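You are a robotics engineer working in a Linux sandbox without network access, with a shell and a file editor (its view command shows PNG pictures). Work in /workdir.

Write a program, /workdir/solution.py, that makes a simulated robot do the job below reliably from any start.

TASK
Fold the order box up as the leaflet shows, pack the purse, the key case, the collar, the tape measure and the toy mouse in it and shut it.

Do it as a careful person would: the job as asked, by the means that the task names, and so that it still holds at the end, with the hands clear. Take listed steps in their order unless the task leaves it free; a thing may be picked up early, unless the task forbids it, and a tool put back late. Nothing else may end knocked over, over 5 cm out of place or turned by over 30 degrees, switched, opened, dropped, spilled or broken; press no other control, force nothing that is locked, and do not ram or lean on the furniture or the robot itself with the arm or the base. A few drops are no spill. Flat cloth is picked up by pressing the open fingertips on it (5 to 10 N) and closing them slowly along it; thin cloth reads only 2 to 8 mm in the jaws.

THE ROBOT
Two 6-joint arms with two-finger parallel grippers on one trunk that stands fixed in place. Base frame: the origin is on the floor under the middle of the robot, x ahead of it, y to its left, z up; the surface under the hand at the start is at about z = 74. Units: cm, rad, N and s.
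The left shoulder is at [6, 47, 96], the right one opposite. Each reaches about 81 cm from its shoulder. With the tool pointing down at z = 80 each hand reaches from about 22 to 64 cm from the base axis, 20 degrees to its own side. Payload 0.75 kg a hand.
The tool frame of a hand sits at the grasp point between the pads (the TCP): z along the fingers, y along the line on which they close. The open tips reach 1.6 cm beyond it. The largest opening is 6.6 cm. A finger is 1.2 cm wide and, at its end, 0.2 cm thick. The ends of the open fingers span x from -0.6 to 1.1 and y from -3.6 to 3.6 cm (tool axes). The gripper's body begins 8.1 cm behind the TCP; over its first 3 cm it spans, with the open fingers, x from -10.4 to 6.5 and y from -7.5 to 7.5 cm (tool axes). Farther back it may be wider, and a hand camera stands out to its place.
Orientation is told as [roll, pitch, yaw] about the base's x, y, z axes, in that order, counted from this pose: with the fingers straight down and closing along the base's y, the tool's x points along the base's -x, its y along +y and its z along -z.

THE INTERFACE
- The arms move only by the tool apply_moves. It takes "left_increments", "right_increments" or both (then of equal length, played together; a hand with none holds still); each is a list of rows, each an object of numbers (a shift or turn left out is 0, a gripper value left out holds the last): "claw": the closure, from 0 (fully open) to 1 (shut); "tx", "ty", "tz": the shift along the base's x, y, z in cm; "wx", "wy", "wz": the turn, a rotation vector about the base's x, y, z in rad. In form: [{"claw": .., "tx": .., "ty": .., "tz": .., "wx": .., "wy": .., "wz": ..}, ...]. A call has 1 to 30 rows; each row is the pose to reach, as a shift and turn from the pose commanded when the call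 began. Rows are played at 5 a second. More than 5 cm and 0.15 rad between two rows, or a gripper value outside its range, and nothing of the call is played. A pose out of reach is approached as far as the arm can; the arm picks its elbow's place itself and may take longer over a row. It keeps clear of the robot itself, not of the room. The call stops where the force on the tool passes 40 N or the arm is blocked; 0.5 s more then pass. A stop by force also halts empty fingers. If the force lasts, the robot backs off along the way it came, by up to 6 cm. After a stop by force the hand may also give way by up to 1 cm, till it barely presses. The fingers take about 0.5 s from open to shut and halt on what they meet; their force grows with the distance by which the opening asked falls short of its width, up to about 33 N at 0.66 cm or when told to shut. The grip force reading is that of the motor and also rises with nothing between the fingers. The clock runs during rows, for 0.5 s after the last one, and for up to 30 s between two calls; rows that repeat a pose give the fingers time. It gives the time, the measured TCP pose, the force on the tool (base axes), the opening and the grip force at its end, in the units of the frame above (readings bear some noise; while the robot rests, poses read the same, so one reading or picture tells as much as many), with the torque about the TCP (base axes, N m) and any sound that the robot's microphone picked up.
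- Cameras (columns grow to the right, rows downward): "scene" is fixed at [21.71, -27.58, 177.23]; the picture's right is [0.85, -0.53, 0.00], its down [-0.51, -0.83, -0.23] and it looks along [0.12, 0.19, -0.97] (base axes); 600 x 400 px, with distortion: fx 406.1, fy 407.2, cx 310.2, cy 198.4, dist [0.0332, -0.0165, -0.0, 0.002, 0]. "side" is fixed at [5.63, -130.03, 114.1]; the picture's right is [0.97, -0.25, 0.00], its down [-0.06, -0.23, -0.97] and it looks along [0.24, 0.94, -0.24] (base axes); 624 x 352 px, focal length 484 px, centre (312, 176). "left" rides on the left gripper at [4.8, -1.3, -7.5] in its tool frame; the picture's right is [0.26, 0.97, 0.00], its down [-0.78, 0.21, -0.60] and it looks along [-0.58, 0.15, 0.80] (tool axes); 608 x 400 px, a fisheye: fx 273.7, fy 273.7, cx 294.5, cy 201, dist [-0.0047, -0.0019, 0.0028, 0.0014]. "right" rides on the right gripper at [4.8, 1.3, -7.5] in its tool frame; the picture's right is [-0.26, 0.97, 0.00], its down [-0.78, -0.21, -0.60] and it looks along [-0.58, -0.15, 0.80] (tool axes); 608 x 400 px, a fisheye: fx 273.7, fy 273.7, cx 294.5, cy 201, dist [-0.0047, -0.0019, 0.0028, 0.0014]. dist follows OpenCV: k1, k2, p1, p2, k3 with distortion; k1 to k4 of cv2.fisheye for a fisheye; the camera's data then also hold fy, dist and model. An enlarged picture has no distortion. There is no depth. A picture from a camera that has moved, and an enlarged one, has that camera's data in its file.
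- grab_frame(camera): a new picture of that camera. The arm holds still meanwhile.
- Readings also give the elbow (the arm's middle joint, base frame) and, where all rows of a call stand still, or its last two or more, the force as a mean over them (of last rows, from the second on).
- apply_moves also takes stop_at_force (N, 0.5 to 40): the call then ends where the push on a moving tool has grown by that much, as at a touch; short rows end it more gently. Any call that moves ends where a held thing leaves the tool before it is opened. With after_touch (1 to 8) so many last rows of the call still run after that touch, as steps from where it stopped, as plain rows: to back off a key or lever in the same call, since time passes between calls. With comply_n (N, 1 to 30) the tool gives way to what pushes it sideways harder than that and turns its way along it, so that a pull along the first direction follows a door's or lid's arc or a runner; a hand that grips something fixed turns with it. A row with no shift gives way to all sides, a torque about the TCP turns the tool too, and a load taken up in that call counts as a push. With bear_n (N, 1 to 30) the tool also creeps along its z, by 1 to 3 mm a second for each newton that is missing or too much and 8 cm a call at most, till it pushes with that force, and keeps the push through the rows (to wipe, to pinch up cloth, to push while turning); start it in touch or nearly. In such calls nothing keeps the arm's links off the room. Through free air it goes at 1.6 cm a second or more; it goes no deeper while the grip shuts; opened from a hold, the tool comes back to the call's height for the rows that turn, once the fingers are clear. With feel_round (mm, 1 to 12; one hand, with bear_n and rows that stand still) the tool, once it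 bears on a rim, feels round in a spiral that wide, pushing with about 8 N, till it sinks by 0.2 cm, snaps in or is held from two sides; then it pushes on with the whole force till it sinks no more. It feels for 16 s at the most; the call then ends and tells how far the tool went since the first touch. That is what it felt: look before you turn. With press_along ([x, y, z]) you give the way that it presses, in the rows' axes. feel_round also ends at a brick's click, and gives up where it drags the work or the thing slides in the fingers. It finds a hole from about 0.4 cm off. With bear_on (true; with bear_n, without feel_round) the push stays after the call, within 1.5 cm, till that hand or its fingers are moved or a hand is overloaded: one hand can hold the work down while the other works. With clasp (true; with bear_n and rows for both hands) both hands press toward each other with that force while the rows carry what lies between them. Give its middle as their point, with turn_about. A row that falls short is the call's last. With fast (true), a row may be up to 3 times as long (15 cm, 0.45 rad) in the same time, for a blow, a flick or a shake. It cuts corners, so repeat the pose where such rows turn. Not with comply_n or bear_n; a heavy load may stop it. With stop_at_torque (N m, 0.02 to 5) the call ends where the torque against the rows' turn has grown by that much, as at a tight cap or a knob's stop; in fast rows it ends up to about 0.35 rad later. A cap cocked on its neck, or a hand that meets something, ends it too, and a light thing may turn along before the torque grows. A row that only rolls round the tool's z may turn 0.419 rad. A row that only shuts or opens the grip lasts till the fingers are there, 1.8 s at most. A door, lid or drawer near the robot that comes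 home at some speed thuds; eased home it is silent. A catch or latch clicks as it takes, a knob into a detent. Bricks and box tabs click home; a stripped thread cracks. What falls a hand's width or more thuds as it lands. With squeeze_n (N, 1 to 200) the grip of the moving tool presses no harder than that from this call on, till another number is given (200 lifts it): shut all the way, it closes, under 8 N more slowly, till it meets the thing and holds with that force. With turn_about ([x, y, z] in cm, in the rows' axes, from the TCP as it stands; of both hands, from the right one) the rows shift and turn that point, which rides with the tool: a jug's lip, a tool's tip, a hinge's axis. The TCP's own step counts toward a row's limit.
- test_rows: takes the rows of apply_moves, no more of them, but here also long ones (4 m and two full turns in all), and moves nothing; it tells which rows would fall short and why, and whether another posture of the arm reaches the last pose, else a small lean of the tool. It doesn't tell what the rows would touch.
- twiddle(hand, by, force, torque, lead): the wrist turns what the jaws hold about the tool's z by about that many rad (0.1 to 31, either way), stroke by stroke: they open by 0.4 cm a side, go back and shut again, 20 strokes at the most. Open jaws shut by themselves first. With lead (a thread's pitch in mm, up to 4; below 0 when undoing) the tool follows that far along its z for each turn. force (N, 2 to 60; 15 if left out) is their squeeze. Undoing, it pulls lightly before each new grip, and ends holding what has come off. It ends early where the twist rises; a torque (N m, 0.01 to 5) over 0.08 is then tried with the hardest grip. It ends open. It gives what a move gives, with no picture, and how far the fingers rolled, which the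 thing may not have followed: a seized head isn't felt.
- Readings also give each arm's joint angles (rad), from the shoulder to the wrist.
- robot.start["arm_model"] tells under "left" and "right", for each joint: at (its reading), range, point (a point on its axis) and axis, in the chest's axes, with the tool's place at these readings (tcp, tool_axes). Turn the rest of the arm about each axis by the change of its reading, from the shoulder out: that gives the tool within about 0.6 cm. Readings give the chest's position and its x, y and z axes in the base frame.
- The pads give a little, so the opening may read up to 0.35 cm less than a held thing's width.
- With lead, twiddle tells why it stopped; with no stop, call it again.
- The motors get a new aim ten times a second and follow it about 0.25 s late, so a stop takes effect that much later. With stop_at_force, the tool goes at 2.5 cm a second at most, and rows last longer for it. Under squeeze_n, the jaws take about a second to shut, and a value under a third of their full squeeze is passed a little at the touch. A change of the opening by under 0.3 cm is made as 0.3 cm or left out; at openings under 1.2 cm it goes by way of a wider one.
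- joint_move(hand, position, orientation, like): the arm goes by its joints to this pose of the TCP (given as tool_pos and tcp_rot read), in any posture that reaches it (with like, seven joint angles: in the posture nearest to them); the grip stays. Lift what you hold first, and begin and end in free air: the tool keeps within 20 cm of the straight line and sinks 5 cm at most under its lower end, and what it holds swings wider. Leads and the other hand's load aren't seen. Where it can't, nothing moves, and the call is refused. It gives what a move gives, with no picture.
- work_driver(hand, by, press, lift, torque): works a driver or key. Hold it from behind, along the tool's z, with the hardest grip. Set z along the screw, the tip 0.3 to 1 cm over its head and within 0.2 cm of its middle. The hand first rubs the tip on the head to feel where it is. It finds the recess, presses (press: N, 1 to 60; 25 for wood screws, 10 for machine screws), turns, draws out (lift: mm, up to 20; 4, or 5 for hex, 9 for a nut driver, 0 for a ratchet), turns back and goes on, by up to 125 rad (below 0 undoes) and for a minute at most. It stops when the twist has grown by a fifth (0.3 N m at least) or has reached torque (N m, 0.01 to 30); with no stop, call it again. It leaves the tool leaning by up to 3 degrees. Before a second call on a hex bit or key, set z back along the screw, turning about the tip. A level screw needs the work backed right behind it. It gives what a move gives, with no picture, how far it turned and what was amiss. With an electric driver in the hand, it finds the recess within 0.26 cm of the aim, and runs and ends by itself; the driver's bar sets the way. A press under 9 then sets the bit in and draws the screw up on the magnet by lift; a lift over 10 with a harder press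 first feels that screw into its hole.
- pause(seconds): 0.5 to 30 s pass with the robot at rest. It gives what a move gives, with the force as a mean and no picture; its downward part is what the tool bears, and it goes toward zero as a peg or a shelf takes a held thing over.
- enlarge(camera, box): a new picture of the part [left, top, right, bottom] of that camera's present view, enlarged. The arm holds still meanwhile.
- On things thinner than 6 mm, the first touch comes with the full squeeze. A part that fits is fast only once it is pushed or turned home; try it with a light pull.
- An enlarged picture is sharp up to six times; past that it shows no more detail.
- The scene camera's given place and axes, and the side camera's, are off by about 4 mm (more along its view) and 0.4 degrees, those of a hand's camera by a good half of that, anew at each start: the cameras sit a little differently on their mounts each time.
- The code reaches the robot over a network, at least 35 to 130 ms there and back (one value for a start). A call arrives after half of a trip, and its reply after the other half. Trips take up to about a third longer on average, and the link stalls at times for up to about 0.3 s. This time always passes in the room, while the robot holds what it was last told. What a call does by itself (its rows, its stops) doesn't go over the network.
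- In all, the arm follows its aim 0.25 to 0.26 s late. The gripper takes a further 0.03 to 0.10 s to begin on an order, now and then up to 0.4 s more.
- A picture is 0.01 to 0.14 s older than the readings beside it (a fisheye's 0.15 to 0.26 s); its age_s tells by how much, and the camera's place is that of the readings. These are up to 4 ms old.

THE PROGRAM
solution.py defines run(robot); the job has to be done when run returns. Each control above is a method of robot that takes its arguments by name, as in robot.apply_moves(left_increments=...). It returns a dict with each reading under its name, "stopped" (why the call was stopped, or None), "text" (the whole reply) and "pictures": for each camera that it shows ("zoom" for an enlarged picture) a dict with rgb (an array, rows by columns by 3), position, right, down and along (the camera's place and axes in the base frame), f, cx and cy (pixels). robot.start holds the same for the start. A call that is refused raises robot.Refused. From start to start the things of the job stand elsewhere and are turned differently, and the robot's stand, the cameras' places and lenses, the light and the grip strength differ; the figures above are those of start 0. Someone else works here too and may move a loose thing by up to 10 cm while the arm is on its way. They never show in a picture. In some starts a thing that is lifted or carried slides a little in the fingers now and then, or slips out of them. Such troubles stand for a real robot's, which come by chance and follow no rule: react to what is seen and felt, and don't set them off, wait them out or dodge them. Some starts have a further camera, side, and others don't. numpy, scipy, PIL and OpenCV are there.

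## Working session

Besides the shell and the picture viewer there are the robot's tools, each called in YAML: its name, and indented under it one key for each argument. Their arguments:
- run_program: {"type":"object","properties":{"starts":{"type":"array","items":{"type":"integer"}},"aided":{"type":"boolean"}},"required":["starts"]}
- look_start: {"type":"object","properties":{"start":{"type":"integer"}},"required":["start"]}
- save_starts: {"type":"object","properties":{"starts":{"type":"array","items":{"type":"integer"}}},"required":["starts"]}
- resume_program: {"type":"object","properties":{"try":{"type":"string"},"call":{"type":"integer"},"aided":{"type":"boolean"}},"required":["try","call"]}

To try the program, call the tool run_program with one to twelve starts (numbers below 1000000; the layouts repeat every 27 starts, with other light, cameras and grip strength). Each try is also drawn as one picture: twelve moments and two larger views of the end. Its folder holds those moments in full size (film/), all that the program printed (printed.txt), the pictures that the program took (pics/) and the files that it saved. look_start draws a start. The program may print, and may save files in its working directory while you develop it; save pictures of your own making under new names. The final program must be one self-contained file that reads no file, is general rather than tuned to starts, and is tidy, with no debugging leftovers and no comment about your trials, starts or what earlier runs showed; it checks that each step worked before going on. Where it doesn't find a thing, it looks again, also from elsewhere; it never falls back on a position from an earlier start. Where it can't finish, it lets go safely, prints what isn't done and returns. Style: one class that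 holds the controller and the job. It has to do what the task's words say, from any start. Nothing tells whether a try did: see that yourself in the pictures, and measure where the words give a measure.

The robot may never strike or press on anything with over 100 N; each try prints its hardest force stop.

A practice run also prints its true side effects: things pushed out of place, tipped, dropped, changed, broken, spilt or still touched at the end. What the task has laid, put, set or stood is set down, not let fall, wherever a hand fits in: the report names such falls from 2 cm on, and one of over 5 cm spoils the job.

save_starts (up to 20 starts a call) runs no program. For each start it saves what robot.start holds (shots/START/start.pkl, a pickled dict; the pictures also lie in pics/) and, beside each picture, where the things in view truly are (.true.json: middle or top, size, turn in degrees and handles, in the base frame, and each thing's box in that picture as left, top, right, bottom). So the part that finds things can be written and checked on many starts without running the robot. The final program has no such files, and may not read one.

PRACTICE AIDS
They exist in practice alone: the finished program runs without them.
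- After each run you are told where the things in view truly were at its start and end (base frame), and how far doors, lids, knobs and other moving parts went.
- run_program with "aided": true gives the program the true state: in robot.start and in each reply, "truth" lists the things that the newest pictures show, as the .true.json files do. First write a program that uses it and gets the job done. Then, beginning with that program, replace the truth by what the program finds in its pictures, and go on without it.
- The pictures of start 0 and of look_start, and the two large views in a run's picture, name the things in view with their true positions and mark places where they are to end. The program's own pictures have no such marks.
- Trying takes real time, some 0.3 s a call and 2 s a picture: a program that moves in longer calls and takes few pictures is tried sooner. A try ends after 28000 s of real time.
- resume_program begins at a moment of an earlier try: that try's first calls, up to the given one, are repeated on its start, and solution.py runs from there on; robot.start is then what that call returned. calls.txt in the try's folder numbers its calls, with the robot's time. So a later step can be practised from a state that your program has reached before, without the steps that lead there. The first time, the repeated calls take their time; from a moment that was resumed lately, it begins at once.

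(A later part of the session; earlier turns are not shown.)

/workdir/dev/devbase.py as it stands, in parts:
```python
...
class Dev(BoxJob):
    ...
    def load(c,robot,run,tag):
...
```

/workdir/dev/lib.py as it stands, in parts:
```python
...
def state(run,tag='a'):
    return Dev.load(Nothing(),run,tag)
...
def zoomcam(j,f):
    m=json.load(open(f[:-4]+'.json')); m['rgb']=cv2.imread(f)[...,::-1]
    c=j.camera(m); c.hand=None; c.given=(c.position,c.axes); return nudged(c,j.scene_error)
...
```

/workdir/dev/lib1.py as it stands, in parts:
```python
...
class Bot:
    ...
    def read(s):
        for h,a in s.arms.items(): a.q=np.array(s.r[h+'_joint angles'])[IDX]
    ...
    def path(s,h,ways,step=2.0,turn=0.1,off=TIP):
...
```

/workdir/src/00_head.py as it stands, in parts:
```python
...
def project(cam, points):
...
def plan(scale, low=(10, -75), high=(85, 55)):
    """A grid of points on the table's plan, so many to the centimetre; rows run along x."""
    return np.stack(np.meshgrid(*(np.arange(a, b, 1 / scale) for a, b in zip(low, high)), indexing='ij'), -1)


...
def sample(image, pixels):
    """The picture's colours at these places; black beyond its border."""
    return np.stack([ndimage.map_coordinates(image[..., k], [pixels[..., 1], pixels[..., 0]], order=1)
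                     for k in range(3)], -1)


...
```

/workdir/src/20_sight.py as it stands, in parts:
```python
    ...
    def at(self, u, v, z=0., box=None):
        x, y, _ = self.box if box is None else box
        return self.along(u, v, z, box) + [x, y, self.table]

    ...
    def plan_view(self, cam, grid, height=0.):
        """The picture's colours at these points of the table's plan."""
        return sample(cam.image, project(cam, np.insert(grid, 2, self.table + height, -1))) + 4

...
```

View /workdir/runs/087_start7/film.png

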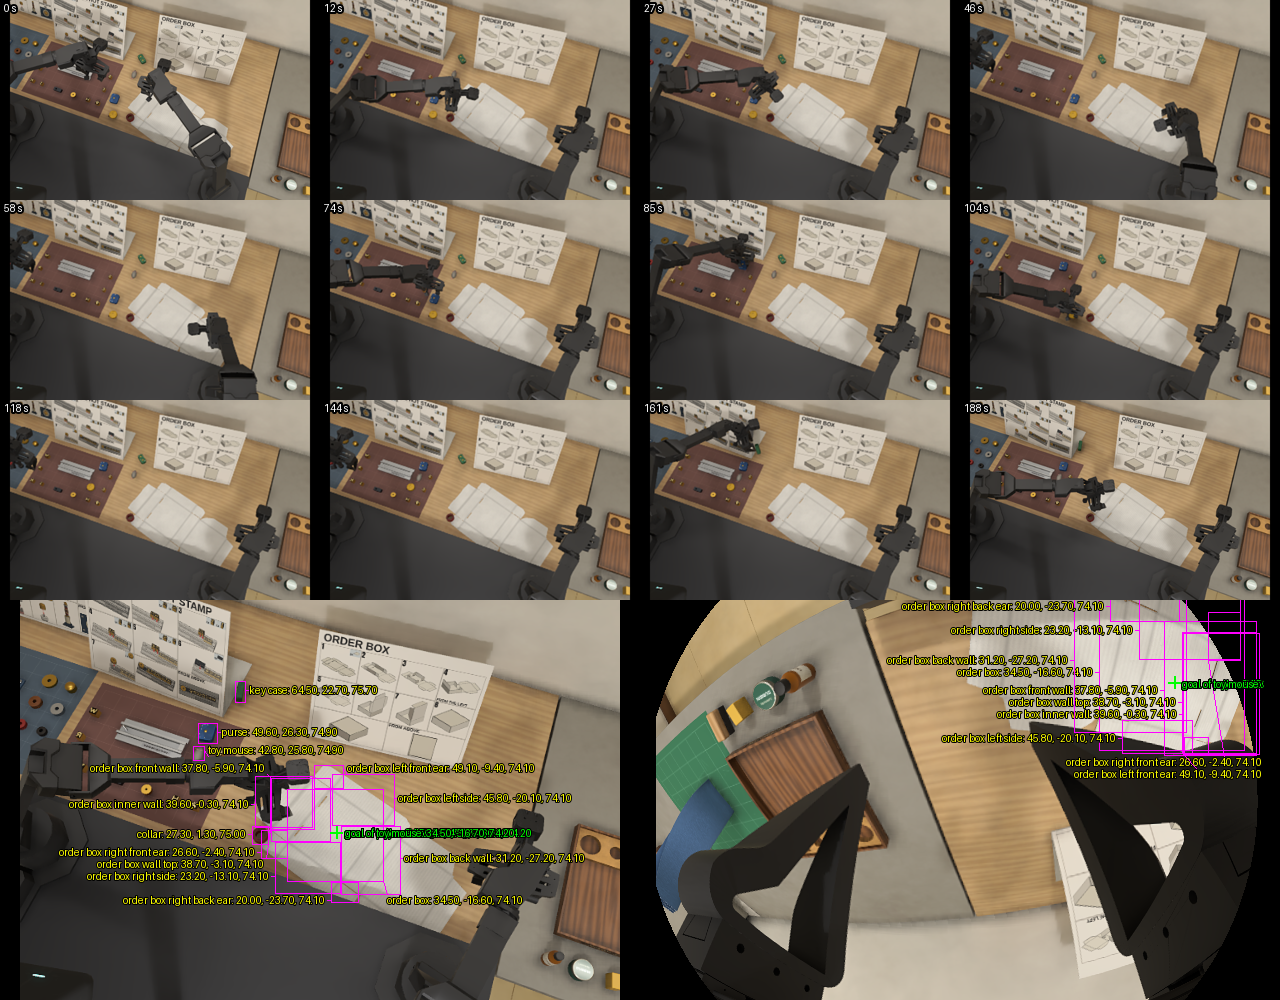

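```bash
cd /workdir; cat > dev/e23.py <<'EOF'
exec(open('/workdir/dev/lib.py').read())
for run in sorted(os.path.basename(r) for r in glob.glob(f'runs/{sys.argv[1]}_*')):
    j=state(run,'prepare'); z=[float(l.split('[')[1].split()[0]) for l in open(f'runs/{run}/log.txt') if l.startswith('  crack')]
    print(run,'table %.2f'%j.table,'scene',j.scene_error[:3],'mountL',j.arms['left'].error[18:21],'R',j.arms['right'].error[18:21],np.degrees(j.arms['right'].error[21:]),'misfit %.2f %.2f'%(np.sqrt((j.misfit**2).mean()),np.abs(j.misfit).max()),len(j.views),'z',np.round(np.mean(z),2) if z else '', 'Rzero',np.degrees(j.arms['right'].error[:6]))
EOF
python3 dev/e23.py 087; python3 dev/e23.py 081; python3 - <<'EOF'
import pickle,glob,cv2,numpy as np
ims=[]
for s in (4,8,19,25,13,26,20,5,22):
    fs=[f for f in sorted(glob.glob(f'/workdir/runs/087_start{s}/jd_*.pkl')) if 'lid' in pickle.load(open(f,'rb'))[4]]
    c=pickle.load(open(fs[0],'rb'))[0]; ims.append(cv2.resize(c.image[...,::-1],(520,342)))
cv2.imwrite('/workdir/dev/v.png',np.vstack([np.hstack(ims[i:i+3]) for i in (0,3,6)]))
EOF
```

```text
087_start1 table 74.19 scene [ 0.17 -0.24 -0.5 ] mountL [ 0.28  0.41 -0.13] R [ 0.05 -0.27 -0.02] [-0.01 -0.11  0.05] misfit 0.52 1.67 14 z -0.5 Rzero [-0.43 -0.18  0.08  0.27 -1.42  1.1 ]
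087_start13 table 74.00 scene [-0.49 -0.65 -0.02] mountL [ 0.09  0.04 -0.07] R [0.05 0.19 0.16] [-0.16 -0.12 -0.02] misfit 0.45 1.20 14 z -0.12 Rzero [-0.35 -0.07  0.15  0.07  1.07  0.79]
087_start19 table 74.02 scene [ 0.3  -0.14  0.14] mountL [ 0.06 -0.06  0.18] R [-0.02 -0.07 -0.12] [0.02 0.25 0.02] misfit 0.52 1.31 14 z -0.12 Rzero [-0.46 -0.3   0.01  2.26 -2.35  0.39]
087_start20 table 74.04 scene [-0.7  -0.16  0.28] mountL [-0.02  0.18 -0.06] R [-0.1  -0.01  0.03] [-0.2  -0.09 -0.01] misfit 0.49 1.34 14 z -0.07 Rzero [ 0.62 -0.06 -0.01 -0.13  0.34 -0.63]
087_start22 table 74.14 scene [-0.23 -0.59  0.07] mountL [-0.11  0.13  0.14] R [ 0.09 -0.09 -0.37] [-0.27 -0.25  0.03] misfit 0.52 1.62 14 z 0.04 Rzero [-0.42 -0.38  0.14  0.95  0.28  0.67]
087_start25 table 74.16 scene [ 0.53 -0.28  0.07] mountL [-0.14  0.09 -0.12] R [-0.13  0.09 -0.03] [-0.    0.06 -0.01] misfit 0.56 1.76 14 z -0.14 Rzero [ 0.01 -0.14  0.07  0.95 -1.4   1.71]
087_start26 table 73.80 scene [-0.3  -0.41 -0.36] mountL [ 0.17 -0.14 -0.06] R [-0.03  0.11  0.07] [-0.12 -0.21 -0.03] misfit 0.65 1.99 14 z -0.14 Rzero [ 0.38  0.43 -0.16 -1.48  0.27 -0.65]
087_start4 table 73.96 scene [-0.16  0.06  0.  ] mountL [-0.15  0.02 -0.12] R [-0.12  0.16 -0.16] [ 0.18 -0.21 -0.02] misfit 0.56 1.54 14 z -0.04 Rzero [-0.48  0.11 -0.3   1.19 -0.78  1.7 ]
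087_start5 table 74.09 scene [-0.15 -0.15  0.67] mountL [0.06 0.11 0.1 ] R [ 0.12 -0.1  -0.09] [ 0.   -0.16  0.02] misfit 0.56 1.90 14 z 0.07 Rzero [ 0.52  0.23 -0.07 -2.29  1.05 -0.09]
087_start6 table 73.96 scene [ 0.23 -0.1   0.23] mountL [-0.27 -0.21 -0.04] R [ 0.45  0.2  -0.42] [ 0.04 -0.05 -0.02] misfit 0.56 2.71 14 z 0.0 Rzero [-2.    0.04 -0.72  3.68  2.05 -0.3 ]
087_start7 table 74.05 scene [-0.18 -0.04 -0.01] mountL [-0.08  0.21  0.08] R [-0.02  0.11 -0.04] [-0.2  -0.2  -0.02] misfit 0.47 1.38 14 z  Rzero [ 0.79  0.17 -0.49 -1.14 -1.61 -0.38]
087_start8 table 74.31 scene [ 0.83 -0.32  0.05] mountL [-0.06  0.09  0.22] R [-0.06 -0.03  0.25] [-0.12 -0.08  0.01] misfit 0.56 2.36 14 z -0.04 Rzero [ 0.13 -0.5   0.15 -0.53 -1.87  1.48]
081_start0 table 74.32 scene [-0.6  -0.18  0.62] mountL [-0.04 -0.04 -0.08] R [-0.15  0.03 -0.1 ] [-0.27 -0.04  0.  ] misfit 0.61 1.76 14 z 1.25 Rzero [-1.75 -0.45  0.07  5.21  0.37  1.88]
081_start11 table 74.01 scene [ 1.08 -0.74  0.3 ] mountL [ 0.34 -0.08 -0.28] R [ 0.1  -0.12 -0.18] [-0.24 -0.    0.04] misfit 0.62 2.26 14 z 1.2 Rzero [ 0.81  0.26 -0.36 -1.01 -3.73  1.54]
081_start15 table 74.05 scene [0.3  0.15 0.34] mountL [-0.03  0.1  -0.04] R [-0.14  0.13  0.03] [ 0.06 -0.26 -0.02] misfit 0.42 1.63 14 z 1.5 Rzero [ 0.38  0.03 -0.18 -0.05 -2.85  1.83]
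081_start16 table 74.00 scene [ 0.02 -0.06 -0.09] mountL [-0.2  -0.12 -0.1 ] R [ 0.12  0.04 -0.24] [-0.11 -0.04 -0.01] misfit 0.55 1.72 14 z 1.45 Rzero [-0.16  0.02 -0.61  0.17 -0.13 -0.33]
081_start19 table 74.12 scene [0.4  0.04 0.25] mountL [ 0.08 -0.05  0.14] R [-0.04 -0.04 -0.23] [-0.04  0.29  0.01] misfit 0.59 2.76 14 z  Rzero [-0.2  -0.14 -0.34  2.26 -2.28  0.71]
081_start2 table 73.95 scene [ 0.4  -0.36  0.34] mountL [-0.06 -0.09 -0.09] R [-0.26  0.06  0.03] [ 0.05  0.08 -0.05] misfit 1.30 8.39 14 z 1.28 Rzero [-0.13  0.38 -0.55 -0.23  0.51 -3.76]
081_start21 table 73.86 scene [-0.69  0.14 -0.77] mountL [ 0.21  0.02 -0.22] R [-0.1   0.12 -0.06] [-0.16 -0.09  0.  ] misfit 0.62 2.45 14 z 1.2 Rzero [-0.84  0.45 -0.56  3.07  0.63  3.83]
081_start24 table 74.03 scene [-0.02 -0.41  0.08] mountL [-0.33  0.03 -0.12] R [-0.11  0.14  0.12] [-0.08 -0.11 -0.02] misfit 0.52 1.41 14 z 1.29 Rzero [ 1.03  0.65 -0.82 -0.73 -1.12  1.72]
081_start25 table 74.12 scene [ 0.5  -0.3   0.02] mountL [-0.16  0.1  -0.23] R [-0.14  0.09 -0.  ] [-0.04  0.02 -0.01] misfit 0.48 1.93 14 z 0.17 Rzero [-0.05 -0.03  0.3   0.98 -1.48  1.71]
081_start3 table 74.17 scene [ 0.35 -0.83  0.49] mountL [-0.27 -0.08  0.02] R [-0.36 -0.09  0.05] [ 0.16 -0.21  0.02] misfit 0.53 1.98 14 z 1.08 Rzero [ 0.1   0.16 -0.43 -0.39 -0.74  2.51]
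081_start4 table 74.03 scene [-0.39  0.1   0.06] mountL [-0.14  0.03 -0.24] R [-0.14  0.15 -0.16] [ 0.18 -0.23 -0.02] misfit 0.60 1.81 14 z 1.11 Rzero [-0.4  -0.05 -0.11  1.18 -0.73  1.71]
081_start8 table 74.33 scene [ 0.89 -0.38  0.08] mountL [-0.04  0.09  0.22] R [-0.05 -0.01  0.23] [-0.08 -0.07  0.01] misfit 0.59 2.21 14 z 0.17 Rzero [ 0.25 -0.35 -0.15 -0.55 -1.74  1.49]
```

View /workdir/dev/v.png

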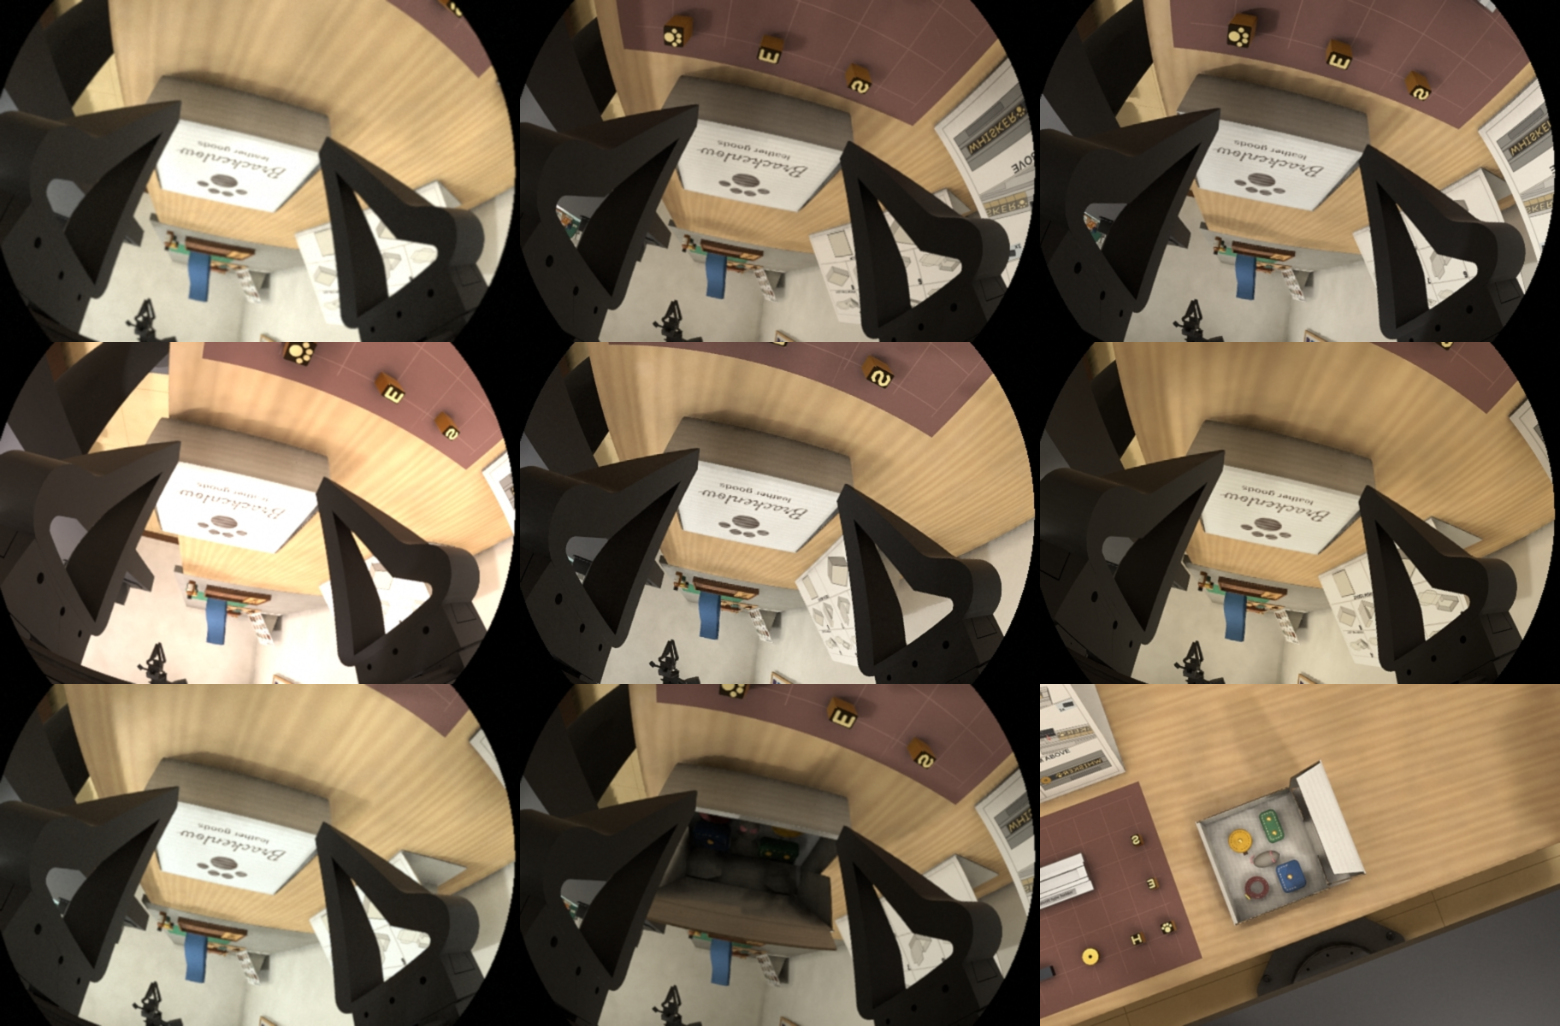

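```bash
cd /workdir; cat > dev/e23.py <<'EOF'
exec(open('/workdir/dev/lib.py').read())
for run in sorted(os.path.basename(r) for r in glob.glob(f'runs/{sys.argv[1]}_*')):
    j=state(run,'prepare'); z=[float(l.split('[')[1].split()[0]) for l in open(f'runs/{run}/log.txt') if l.startswith('  crack')]
    e=j.arms['right'].error
    print(run,'z',z[:1],z[-1:],'play',np.degrees(e[6:12]),'sag',np.degrees(e[12:18]),'L sag',np.degrees(j.arms['left'].error[12:18]))
EOF
python3 dev/e23.py 087; grep -v "^look" runs/087_start5/log.txt | sed -n '/== ready_lid/,$p' | cut -c1-160;  grep "^look" runs/087_start5/log.txt | tail -22 | cut -c1-200
```

```text
087_start1 z [-0.77] [-0.38] play [-0.01 -0.04  0.01  0.01 -0.03 -0.03] sag [-0.    0.47  0.59 -0.02  0.04 -0.  ] L sag [-0.   -0.12  0.45  0.09  0.09  0.  ]
087_start13 z [-0.15] [-0.09] play [ 0.02  0.   -0.01  0.02 -0.01  0.04] sag [-0.    0.13  0.55 -0.15 -0.05 -0.  ] L sag [ 0.   -0.22  0.48  0.09  0.01 -0.  ]
087_start19 z [-0.43] [0.06] play [-0.01  0.    0.02 -0.02 -0.   -0.03] sag [-0.    0.39  0.82 -0.05 -0.01  0.  ] L sag [ 0.   -0.16  0.17 -0.02 -0.08  0.  ]
087_start20 z [-0.21] [-0.04] play [-0.05  0.    0.04  0.   -0.02 -0.08] sag [ 0.   -0.03  0.44 -0.07  0.01  0.  ] L sag [-0.   -0.44  0.29  0.1  -0.03  0.  ]
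087_start22 z [0.1] [-0.0] play [-0.    0.01  0.    0.07  0.01  0.01] sag [ 0.    0.03  0.52  0.08 -0.02  0.  ] L sag [-0.    0.    0.62 -0.11  0.02 -0.  ]
087_start25 z [-0.18] [-0.15] play [-0.04  0.01 -0.02 -0.    0.   -0.05] sag [-0.    0.09  0.44 -0.11  0.   -0.  ] L sag [ 0.    0.41  0.66 -0.01  0.15  0.  ]
087_start26 z [-0.12] [-0.09] play [ 0.04 -0.01 -0.03  0.   -0.04 -0.01] sag [ 0.    0.06  0.89 -0.26 -0.02  0.  ] L sag [-0.    0.16  0.22 -0.01 -0.08 -0.  ]
087_start4 z [-0.04] [-0.1] play [-0.05  0.04 -0.02  0.03 -0.01 -0.09] sag [-0.    0.34  0.44  0.08 -0.03  0.  ] L sag [ 0.    0.43  0.68 -0.05  0.06  0.  ]
087_start5 z [0.2] [0.02] play [ 0.01 -0.01 -0.03  0.01  0.06 -0.06] sag [ 0.   -0.49  0.16  0.01  0.03 -0.  ] L sag [-0.    0.22  0.27  0.11 -0.15 -0.  ]
087_start6 z [-0.22] [0.16] play [-0.02  0.01  0.07  0.03 -0.09 -0.01] sag [0.   0.39 0.37 0.01 0.03 0.  ] L sag [-0.    0.23  0.76 -0.07  0.03  0.  ]
087_start7 z [] [] play [-0.01  0.    0.01  0.   -0.01  0.07] sag [-0.    0.21  0.33  0.02  0.01  0.  ] L sag [ 0.   -0.01  0.31  0.02 -0.06 -0.  ]
087_start8 z [-0.04] [-0.06] play [ 0.02  0.02 -0.03  0.02  0.03 -0.07] sag [ 0.    0.12  0.43 -0.16 -0.07 -0.  ] L sag [-0.   -0.05  0.37 -0.04 -0.12  0.  ]
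== ready_lid
  tip angle 160 r 3.4 push 0.0
JUDGE 14 near wing est [94] true [94.1]
SAVED j14 call 386 t 858.4
  tip angle 162 r 3.3 push 3.0
JUDGE 15 far wing est [99] true [98.1]
SAVED j15 call 395 t 883.1
  tip angle 121 r 3.3 push 4.0
JUDGE 16 flap est [70] true [73.8]
SAVED j16 call 404 t 904.2
SAVED ready_lid call 406 t 911.8
== raise_back
JUDGE 17 back wall est [19] true [None]
SAVED j17 call 420 t 945.6
JUDGE 18 back wall est [36] true [None]
SAVED j18 call 428 t 974.3
SAVED raise_back call 428 t 974.3
== pack
  see toy mouse [0. 0.] 0.9
  pick toy mouse left lean 0 w 2.6 clash 0.0 shift [ 0.38 -0.12] 0 score 0.88 steep
  width 2.58
  put toy mouse [38.8  5. ] lean 0 clash 0.0 lift 6.6
  see toy mouse [-0.38  0.25] 0.88
  see key case [0. 0.] 0.86
  pick key case left lean 0 w 3.0 clash 0.0 shift [0.38 0.  ] 0 score 0.84 steep
  width 2.93
  put key case [43.5  1.7] lean 0 clash 0.0 lift 6.6
  see key case [-0.38  0.  ] 0.84
  see purse [0. 0.] 0.93
  pick purse left lean 0 w 4.2 clash 0.0 shift [ 0.25 -0.38] 0 score 0.94 steep
  width 4.12
  put purse [34.3  1.7] lean 0 clash 0.0 lift 6.6
  see purse [-0.5   0.25] 0.92
  see tape measure [0. 0.] 0.96
  pick tape measure left lean 0 w 4.1 clash 0.0 shift [ 0.38 -0.38] 0 score 0.96 steep
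  width 3.94
  put tape measure [43.  8.] lean 0 clash 0.0 lift 6.6
  see tape measure [-0.25  0.5 ] 0.96
  see collar [0. 0.] 0.87
  pick collar left lean 0 w 4.0 clash 0.0 shift [ 0.25 -0.38] 0 score 0.87 steep
  width 4.12
  put collar [34.4  8.1] lean 0 clash 0.0 lift 6.6
  see collar [-0.38  0.88] 0.83
  see toy mouse [-0.12  0.88] 0.87
  see key case [-0.12  0.88] 0.86
  see purse [-0.12  0.62] 0.93
  see tape measure [-0.12  0.38] 0.96
  see collar [0. 0.] 0.83
SAVED pack call 520 t 1121.5
== close
JUDGE 19 back wall est [90, 6, 70] true [None, None, 0.3]
SAVED j19 call 547 t 1199.2
JUDGE 20 back wall est [90, 6, 70] true [None, None, -0.6]
SAVED j20 call 577 t 1273.0
JUDGE 21 back wall est [90, 6, 70] true [None, None, -0.4]
SAVED j21 call 605 t 1346.8
JUDGE 22 back wall est [90, 6, 70] true [None, None, -0.8]
SAVED j22 call 633 t 1420.8
FAILED close the box is not to be seen
look 431 t982 [38.81  5.01  0.97] err [-0.76  0.98] -0.0 q456/507
look 445 t1010 [38.82  5.01  0.96] err [-0.75  0.98] -0.0 q484/559
look 447 t1010 [38.81  5.01  0.97] err [-0.76  0.98] -0.0 q455/508
look 461 t1038 [38.81  5.01  0.98] err [-0.76  0.98] -0.0 q462/515 BW34?/38
look 463 t1038 [38.81  5.01  0.98] err [-0.76  0.98] -0.0 q458/511
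look 477 t1065 [38.77  5.2   0.89] err [-0.7   0.97] -0.1 q493/563
look 479 t1065 [38.78  5.2   0.86] err [-0.69  0.97] -0.1 q505/571
look 493 t1093 [38.74  5.5   1.59] err [-0.73  0.97] -0.4 q537/631
look 495 t1093 [38.73  5.5   1.62] err [-0.74  0.97] -0.4 q513/599
look 509 t1122 [38.84  6.01  0.95] err [-0.53  1.08] -0.0 q559/685
look 511 t1122 [38.62  6.01  1.08] err [-0.75  1.08] 0.1 q488/585
look 513 t1122 [38.61  6.01  1.08] err [-0.76  1.08] 0.1 q500/600
look 515 t1122 [38.61  6.01  1.08] err [-0.76  1.08] 0.1 q500/599
look 517 t1122 [38.61  6.01  1.08] err [-0.76  1.08] 0.1 q500/601
look 519 t1122 [38.61  6.01  1.08] err [-0.76  1.08] 0.1 q505/610
look 547 t1199 [38.69  7.31  3.65] err [-0.38  1.28] -0.3 q240/270 BW86?/78 L70?/87 F0/90 NWg94?/94
look 551 t1199 [38.63  8.48  3.66] err [-0.44  2.45] -0.3 q300/337
look 577 t1273 [38.89  8.79  4.15] err [-0.49  1.76] -0.8 q240/298
look 579 t1273 [38.85  9.55  4.19] err [-0.52  2.52] -0.8 q220/248
look 605 t1347 [39.04  9.94  4.79] err [-0.63  1.9 ] -0.2 q243/268
look 607 t1347 [39.21 10.47  4.96] err [-0.46  2.44] -0.0 q151/167
look 633 t1421 [39.24 10.86  5.86] err [-0.53  1.93] -0.1 q234/273
```

```bash
cd /workdir; sed -n '/== ready_lid/,$p' runs/087_start22/log.txt | grep -v "^  see\|^  width"| cut -c1-200 | head -70
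```

```text
== ready_lid
look 431 t921 [39.    4.04  0.98] err [-1.14  0.51] -0.0 q379/389
  tip angle 163 r 3.5 push 3.0
look 443 t953 [38.83  4.28  1.44] err [-1.11  0.56] 0.4 q330/344 NWg96/91
JUDGE 18 near wing est [98] true [95.9]
SAVED j18 call 443 t 953.2
  tip angle 163 r 3.4 push 4.0
look 452 t977 [38.77  4.33  1.26] err [-1.17  0.6 ] 0.3 q289/332 FWg98/98
JUDGE 19 far wing est [96] true [97.6]
SAVED j19 call 452 t 977.4
  tip angle 119 r 3.5 push 4.0
look 461 t998 [38.77  4.66  1.19] err [-1.17  0.84] 0.2 q290/330 F67/64
JUDGE 20 flap est [61] true [67.1]
SAVED j20 call 461 t 998.0
SAVED ready_lid call 463 t 1005.5
== raise_back
look 477 t1041 [38.59  4.97  0.62] err [-1.15  0.85] -0.4 q330/383 BW64?/19 L6?/0 NWg103?/97
JUDGE 21 back wall est [18] true [None]
SAVED j21 call 477 t 1041.3
look 485 t1070 [38.6   4.97  0.63] err [-1.14  0.85] 0.6 q407/439 BW34/35 L15?/0
JUDGE 22 back wall est [33] true [34.2]
SAVED j22 call 485 t 1069.5
SAVED raise_back call 485 t 1069.5
== pack
look 488 t1077 [38.38  5.15  0.81] err [-1.16  0.82] -0.2 q487/537
  pick toy mouse left lean 0 w 2.6 clash 0.0 shift [0. 0.] 0 score 0.8 steep
  put toy mouse [38.4  5.1] lean 0 clash 0.0 lift 6.6
look 502 t1104 [38.34  5.2   0.82] err [-1.2   0.87] -0.2 q480/520
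look 504 t1104 [38.34  5.18  0.82] err [-1.2   0.86] -0.2 q480/519
  pick key case left lean -23 w 3.0 clash 0.0 shift [ 0.62 -0.25] 0 score 0.83 
  put key case [43.   1.8] lean -8 clash 0.0 lift 7.2
look 518 t1131 [38.35  5.18  0.81] err [-1.2   0.85] -0.2 q480/518
look 520 t1131 [38.35  5.18  0.81] err [-1.19  0.85] -0.2 q478/519
  pick purse left lean -16 w 4.2 clash 0.3 shift [0.12 0.12] 3 score 0.89 
  put purse [33.8  1.9] lean -16 clash 0.0 lift 6.6
look 535 t1166 [38.28  5.43  0.73] err [-1.16  0.9 ] 0.7 q485/529
look 537 t1166 [38.28  5.4   0.66] err [-1.16  0.88] 0.7 q390/419
  pick tape measure left lean 0 w 4.1 clash 0.0 shift [ 0.12 -0.38] 0 score 0.94 steep
  put tape measure [42.5  8.2] lean 0 clash 0.0 lift 6.6
look 551 t1193 [38.24  5.48  1.24] err [-1.2   0.86] 0.2 q484/525
look 553 t1193 [38.24  5.47  1.23] err [-1.2   0.84] 0.2 q484/520
  pick collar left lean 0 w 4.0 clash 0.0 shift [ 0.12 -0.25] 0 score 0.77 steep
  put collar [33.9  8.1] lean 0 clash 0.0 lift 6.6
look 567 t1218 [38.21  5.58  1.04] err [-1.13  0.86] 0.0 q380/429
look 569 t1218 [38.21  5.63  1.14] err [-1.13  0.9 ] 0.1 q485/532
look 571 t1218 [38.2   5.63  1.15] err [-1.14  0.91] 0.1 q480/525
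look 573 t1218 [38.21  5.62  1.13] err [-1.13  0.89] 0.1 q478/528
look 575 t1218 [38.21  5.63  1.14] err [-1.13  0.91] 0.1 q483/529
look 577 t1218 [38.21  5.62  1.14] err [-1.13  0.9 ] 0.1 q478/522
SAVED pack call 578 t 1218.1
== close
NOTE 596 ['stopped in row 8 (left hand): the force on the tool passed its limit at 42 N (the readings are from after the stop); the commanded pose is now the measured one']
Trying again, as a move was stopped: stopped in row 8 (left hand): the force on the tool passed its limit at 42 N (the readings are from after the stop); the commanded pose is now the measured one.
look 604 t1274 [39.23  5.53  0.98] err [-1.11  0.91] -0.0 q293/344 BW87?/87 L76?/87 F71?/90 FBE90?/86 NWg96?/98
JUDGE 23 back wall est [78, 0, 70] true [None, None, None]
SAVED j23 call 604 t 1274.4
look 606 t1274 [39.23  5.95  0.98] err [-1.11  1.33] -0.0 q264/305
NOTE 614 ['stopped in row 5 (right hand): the force on the tool passed its limit at 40 N (the readings are from after the stop); the commanded pose is now the measured one']
Trying again, as a move was stopped: stopped in row 5 (right hand): the force on the tool passed its limit at 40 N (the readings are from after the stop); the commanded pose is now the measured one.
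look 622 t1306 [39.99  5.99  2.39] err [-1.05  0.87] 0.4 q303/365 L113?/88 F121?/90 FWg110?/96 NWg110?/98
JUDGE 24 back wall est [48, 12, 70] true [None, None, None]
SAVED j24 call 622 t 1305.7
look 624 t1306 [40.35 -0.82  2.76] err [-0.69 -5.95] 0.8 q143/198
look 650 t1378 [40.47 -0.78  2.32] err [-0.77 -9.71] 1.3 q148/199 BW0?/87 L24?/88 F71?/90 FBE86?/86 FWg98?/96 NWg96?/98
JUDGE 25 back wall est [90, 6, 70] true [None, None, None]
SAVED j25 call 650 t 1377.6
look 652 t1378 [40.39  0.64  1.36] err [-0.85 -8.28] 0.4 q301/368
look 678 t1449 [40.54  1.73  1.39] err [-0.9 -8.4] 0.4 q174/239 L20?/89
JUDGE 26 back wall est [90, 6, 70] true [None, None, None]
SAVED j26 call 678 t 1449.4
```

```bash
cd /workdir; grep -B5 -A5 "NOTE 333" runs/087_start25/log.txt | cut -c1-170; sed -n 325,334p runs/087_start25/calls.txt | cut -c1-150; grep -B4 -A3 "NOTE 473" runs/087_start19/log.txt | cut -c1-170; sed -n 462,475p runs/087_start19/calls.txt | cut -c1-150;  grep -B4 -A3 "NOTE 398" runs/087_start26/log.txt | cut -c1-170; grep -B8 -A8 "tape measure is not" runs/087_start19/log.txt | cut -c1-170; grep -B3 -A3 "NOTE 338" runs/087_start20/log.txt | cut -c1-170
```

```text
JUDGE 10 far back ear est [90] true [88.5]
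SAVED j10 call 322 t 656.3
look 331 t684 [40.57 -8.09 -0.47] err [ 0.09 -0.65] 0.5 q340/383 NW88/89 NBE88/88
JUDGE 11 near back ear est [-60] true [88.5]
SAVED j11 call 331 t 683.5
NOTE 333 ['stopped in row 5 (right hand): the force on the tool passed its limit at 56 N (the readings are from after the stop); the commanded pose is now the measured on
Trying again, as a move was stopped: stopped in row 5 (right hand): the force on the tool passed its limit at 56 N (the readings are from after the stop); the commanded p
look 341 t699 [40.59 -7.96 -0.28] err [-0.09 -0.62] 0.7 q367/411 NW91?/88
JUDGE 12 near back ear est [90] true [None]
SAVED j12 call 341 t 698.9
look 353 t734 [40.53 -8.02 -0.44] err [-0.04 -0.57] 0.6 q301/337 NW87/89 NFE90/88
325 668.0 s apply_moves
326 671.5 s apply_moves
327 675.0 s pause
328 679.4 s apply_moves
329 679.4 s grab_frame
330 683.5 s apply_moves
331 683.5 s enlarge
332 688.0 s apply_moves
333 689.7 s apply_moves
334 690.5 s apply_moves
JUDGE 16 far front ear est [84] true [87.4]
SAVED j16 call 460 t 941.0
SAVED turn_ears call 460 t 941.0
== lock_front
NOTE 473 ['stopped in row 1 (left hand): the force on the tool passed its limit at 40 N (the readings are from after the stop); the commanded pose is now the measured one
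NOTE 478 ['heard: click, click']
look 482 t998 [41.06 -7.67 -0.41] err [0.08 0.04] 0.6 q366/395 IW91/92 WT88/88 FW90/89 FW90/90 FFE90?/87
JUDGE 17 front wall est [90, 88, 92] true [89.5, 87.8, 91.4]
462 946.4 s apply_moves
463 952.2 s apply_moves
464 954.8 s pause
465 957.0 s apply_moves
466 958.6 s apply_moves
467 963.2 s apply_moves
468 967.4 s apply_moves
469 970.4 s apply_moves
470 976.0 s apply_moves
471 977.2 s apply_moves
472 979.4 s apply_moves
473 980.2 s apply_moves
474 982.8 s apply_moves
475 983.6 s joint_move
JUDGE 15 far front ear est [86] true [87.8]
SAVED j15 call 385 t 803.1
SAVED turn_ears call 385 t 803.1
== lock_front
NOTE 398 ['stopped in row 1 (left hand): the force on the tool passed its limit at 43 N (the readings are from after the stop); the commanded pose is now the measured one
NOTE 399 ['heard: click, click']
look 407 t855 [40.74 -8.44 -0.51] err [-0.24 -0.63] 0.5 q235/247 IW91/92 WT88/88 FW90/88 FW90/91 NW90/90
JUDGE 16 front wall est [90, 88, 92] true [89.5, 88.2, 91.0]
  see key case [0.   0.12] 0.86
  pick key case left lean 0 w 3.0 clash 0.0 shift [ 0.25 -0.12] -3 score 0.85 steep
  width 2.92
  put key case [55. 26.] lean 0 clash 0.0 lift 3.5
  see key case [-0.12  0.38] 0.86
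  see tape measure [0.   0.12] 0.97
  pick tape measure left lean 0 w 4.1 clash 0.0 shift [ 0.   -0.12] 0 score 0.98 steep
  width 0.0
Trying again, as the tape measure is not in the fingers.
  see tape measure [-5.  2.] 0.97
  pick tape measure left lean 0 w 4.1 clash 0.0 shift [ 0.   -0.12] 0 score 0.98 steep
  width 4.52
  put tape measure [41.  26.5] lean 0 clash 0.0 lift 5.2
  see tape measure [-0.12 -0.12] 0.97
  see purse [ 0.12 -0.12] 0.93
  pick purse left lean 29 w 4.2 clash 0.0 shift [ 0.   -0.12] 0 score 0.94 steep
  width 4.13
SAVED turn_ears call 324 t 704.2
== lock_front
NOTE 333 ['stopped in row 12 (left hand): the held thing left the tool; the commanded pose is now the measured one']
NOTE 338 ["left hand out of reach, approached as far as the arm can: row 1 (row 1: the arm can't take that pose from this posture; short by 0.0 cm and 0.052 rad)"]
NOTE 343 ['heard: click, click']
look 347 t757 [40.58 -7.96 -0.8 ] err [-1.09  0.08] 0.2 q157/162 IW91/92 WT88/88 FW90/89 FFE90?/84
JUDGE 14 front wall est [90, 88, 92] true [89.5, 87.8, 91.4]
```

```bash
cd /workdir; cat > dev/e24.py <<'EOF'
exec(open('/workdir/dev/lib.py').read())
ims=[]
for run in sys.argv[1:]:
    j=state(run,'prepare'); fs=sorted(glob.glob(f'/workdir/runs/{run}/pics/*scene.png'),key=lambda f:int(os.path.basename(f).split('_')[0]))
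    c=zoomcam(j,fs[3]); im=j.plan_view(c,plan(6))[...,::-1].clip(0,255).astype(np.uint8)
    h=cv2.resize(j.heights,None,fx=3,fy=3,interpolation=cv2.INTER_NEAREST); im[h>.5]=im[h>.5]*.5+np.array([0,0,120]); im[h>5]=im[h>5]*.5+np.array([120,0,0])
    ims.append(im[::-1,::-1]); print(run,j.leaflet)
cv2.imwrite('dev/v.png',np.vstack([np.hstack(ims[i:i+2]) for i in range(0,len(ims),2)]))
EOF
python3 dev/e24.py 087_start7 087_start8 087_start19 087_start13
```

```text
087_start7 59.5
087_start8 63.5
087_start19 69.0
087_start13 57.5
```

View /workdir/dev/v.png

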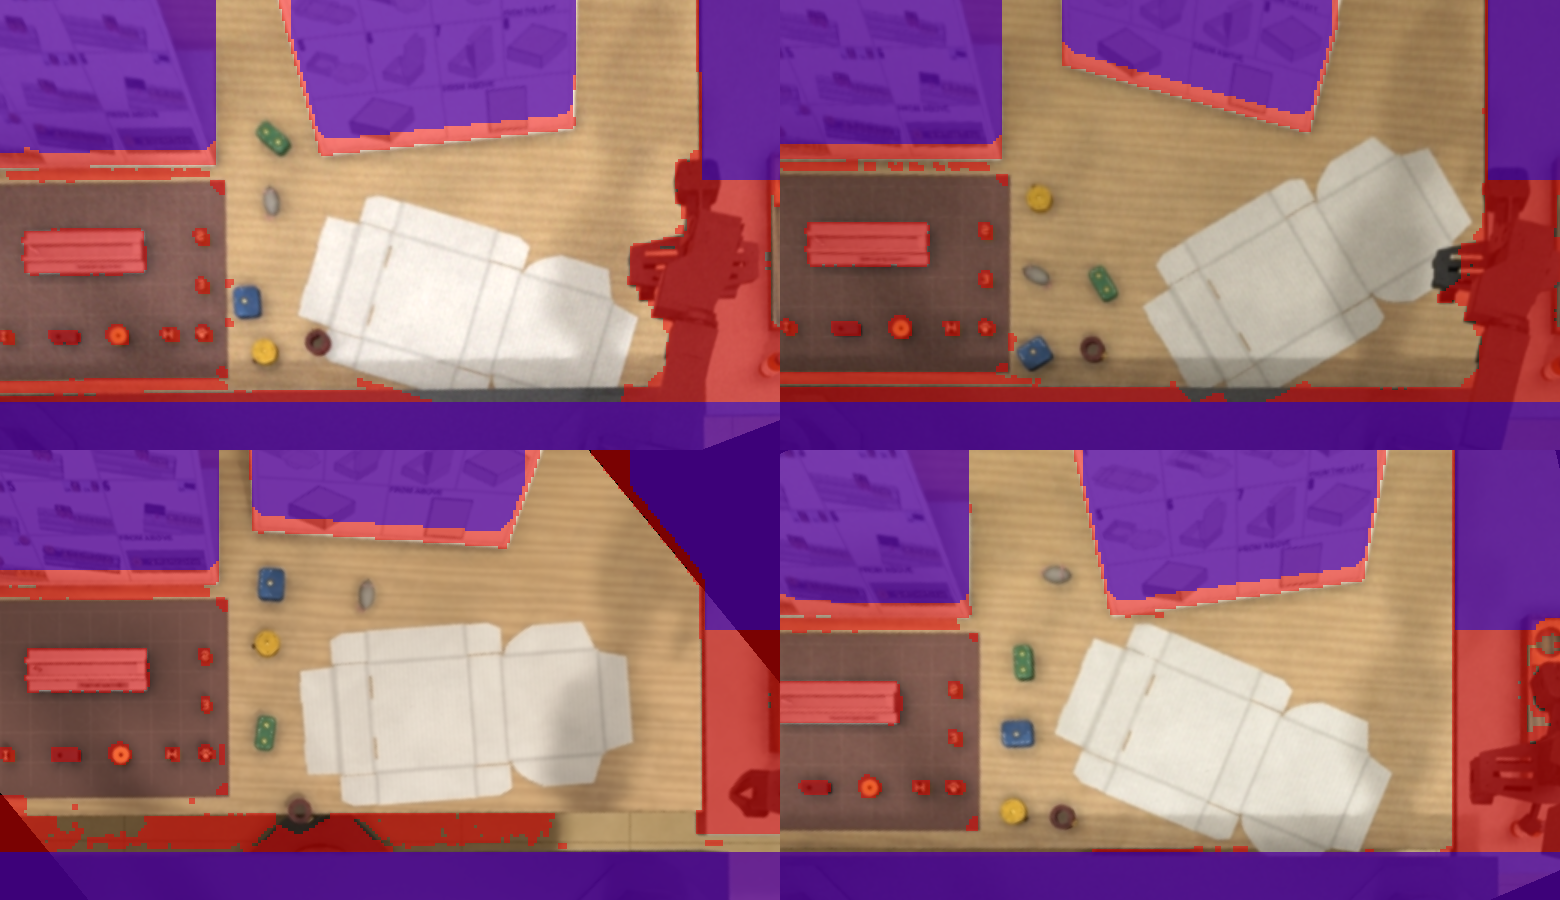

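```bash
cd /workdir; cat > dev/e25.py <<'EOF'
exec(open('/workdir/dev/lib.py').read())
np.set_printoptions(linewidth=220)
for run in sorted(os.path.basename(r) for r in glob.glob(f'runs/{sys.argv[1]}_*')):
    fs=[f for f in sorted(glob.glob(f'runs/{run}/jd_*.pkl')) if 'lid' in pickle.load(open(f,'rb'))[4]]
    for f in fs[:1]:
        c,box,table,folds,names,settings,white=pickle.load(open(f,'rb')); j=state(run,'j%d'%int(f[-6:-4])); c.image=c.image.astype(np.float32)
        v,u=np.meshgrid(np.arange(10,2,-.4),np.arange(-4,4.1,.5),indexing='ij')
        b=np.median(sample(c.image,project(c,j.at(u,v,5.7)))[...,1],1)/white[c.hand][1]
        print(run,c.hand,(b*100).round().astype(int),[l for l in open(f'runs/{run}/log.txt') if l.startswith(f'look {j.robot.n} ')][0][10:110].strip())
EOF
python3 dev/e25.py 087; cat dev/e10.py
```

```text
087_start13 left [ 47  43  54  89  95 100 104 103 105  89  86 103 106  98  84  84  95 105 105 104] 1311 [38.88  5.56  2.27] err [-0.25 -0.13] 0.3 q201/205 BW88?/88 L94?/93 F86?/90 NWg92?/94
087_start19 left [36 51 77 84 86 89 88 90 69 73 88 90 80 69 72 80 89 90 89 89] 1392 [38.77  4.61  0.27] err [ 0.1  -0.58] 0.3 q362/393 BW88?/94 L94?/88 F86?/90 FBE90?/89 NWg93?/96
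087_start20 left [45 47 84 88 93 95 95 96 86 83 95 97 92 78 80 88 97 98 98 98] 1147 [38.6   4.58  0.37] err [-1.16 -0.48] 0.4 q189/196 BW88?/94 L94?/88 F86?/90 FBE90?/88 NWg92?/97
087_start22 None [69 65 58 52 53 90 74 60 64 67 73 75 79 79 77 72 72 73 75 77] 1274 [39.23  5.53  0.98] err [-1.11  0.91] -0.0 q293/344 BW87?/87 L76?/87 F71?/90 FBE90?/86 NWg96?/9
087_start25 left [60 61 63 61 59 96 98 99 99 99 99 98 90 98 99 98 90 95 94 98] 1223 [37.94  6.23  0.81] err [ 0.36 -0.22] -0.2 q265/299 BW89?/94 L93?/94 F87?/90 NWg91?/93
087_start26 left [42 44 41 44 73 80 84 86 86 88 73 77 87 90 79 70 70 83 91 90] 1290 [38.28  6.26  1.55] err [-0.3  -0.24] -0.4 q194/204 BW88?/91 L94?/91 F86?/90 FBE90?/88 NBE90?/8
087_start4 left [ 55  52  57  90  97 103 103 103 103  98  86 101 103 102  89  88  89 102 103 103] 1124 [39.4   3.53  2.16] err [-0.7  -0.46] 0.2 q201/208 BW88?/93 L94?/88 F86?/90 NWg94?/97
087_start5 left [42 44 43 45 42 43 50 32 14 16 13 12  5  4  4  5  7  7  8  9] 1199 [38.69  7.31  3.65] err [-0.38  1.28] -0.3 q240/270 BW86?/78 L70?/87 F0/90 NWg94?/94
087_start8 left [ 42  39  51  84  92  94  97  96  98  82  82  98 101  93  79  88  91  99 100 100] 1242 [38.81  5.62  2.37] err [-0.19 -0.19] 0.4 q180/186 BW88?/90 L94?/92 F86?/90 NWg94?/97
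exec(open('/workdir/dev/lib.py').read())
ims=[]
for a in sys.argv[1:]:
    s,n=a.split(':'); run=f'081_start{s}'; n=int(n)
    cam,box,table,folds,names,settings,white=pickle.load(open(f'runs/{run}/jd_{n:02d}.pkl','rb'))
    j=state(run,f'j{n}'); cam.image=cam.image.astype(np.float32); true=dict(j.folds)
    j.folds=dict(folds); BoxJob.judge(j,cam,names,settings); est=dict(j.folds)
    im=cam.image[...,::-1].astype(np.uint8).copy()
    for f,col in ((true,(0,200,0)),(est,(0,0,255))):
        px=project(cam,j.rim(j.panels(folds=f.values()))[0]); own=np.repeat([k in names for k in PANELS],BETWEEN[2])
        for p,o in zip(px,own):
            if o or f is true: cv2.circle(im,tuple(int(x) for x in p.round()),1,col if o else (255,100,0),-1)
    cv2.putText(im,f'{a} {[est[k] for k in names]}',(5,15),0,.5,(0,0,255)); ims.append(im)
while len(ims)%3: ims.append(ims[0]*0)
cv2.imwrite('dev/v.png',np.vstack([np.hstack(ims[i:i+3]) for i in range(0,len(ims),3)]))
```

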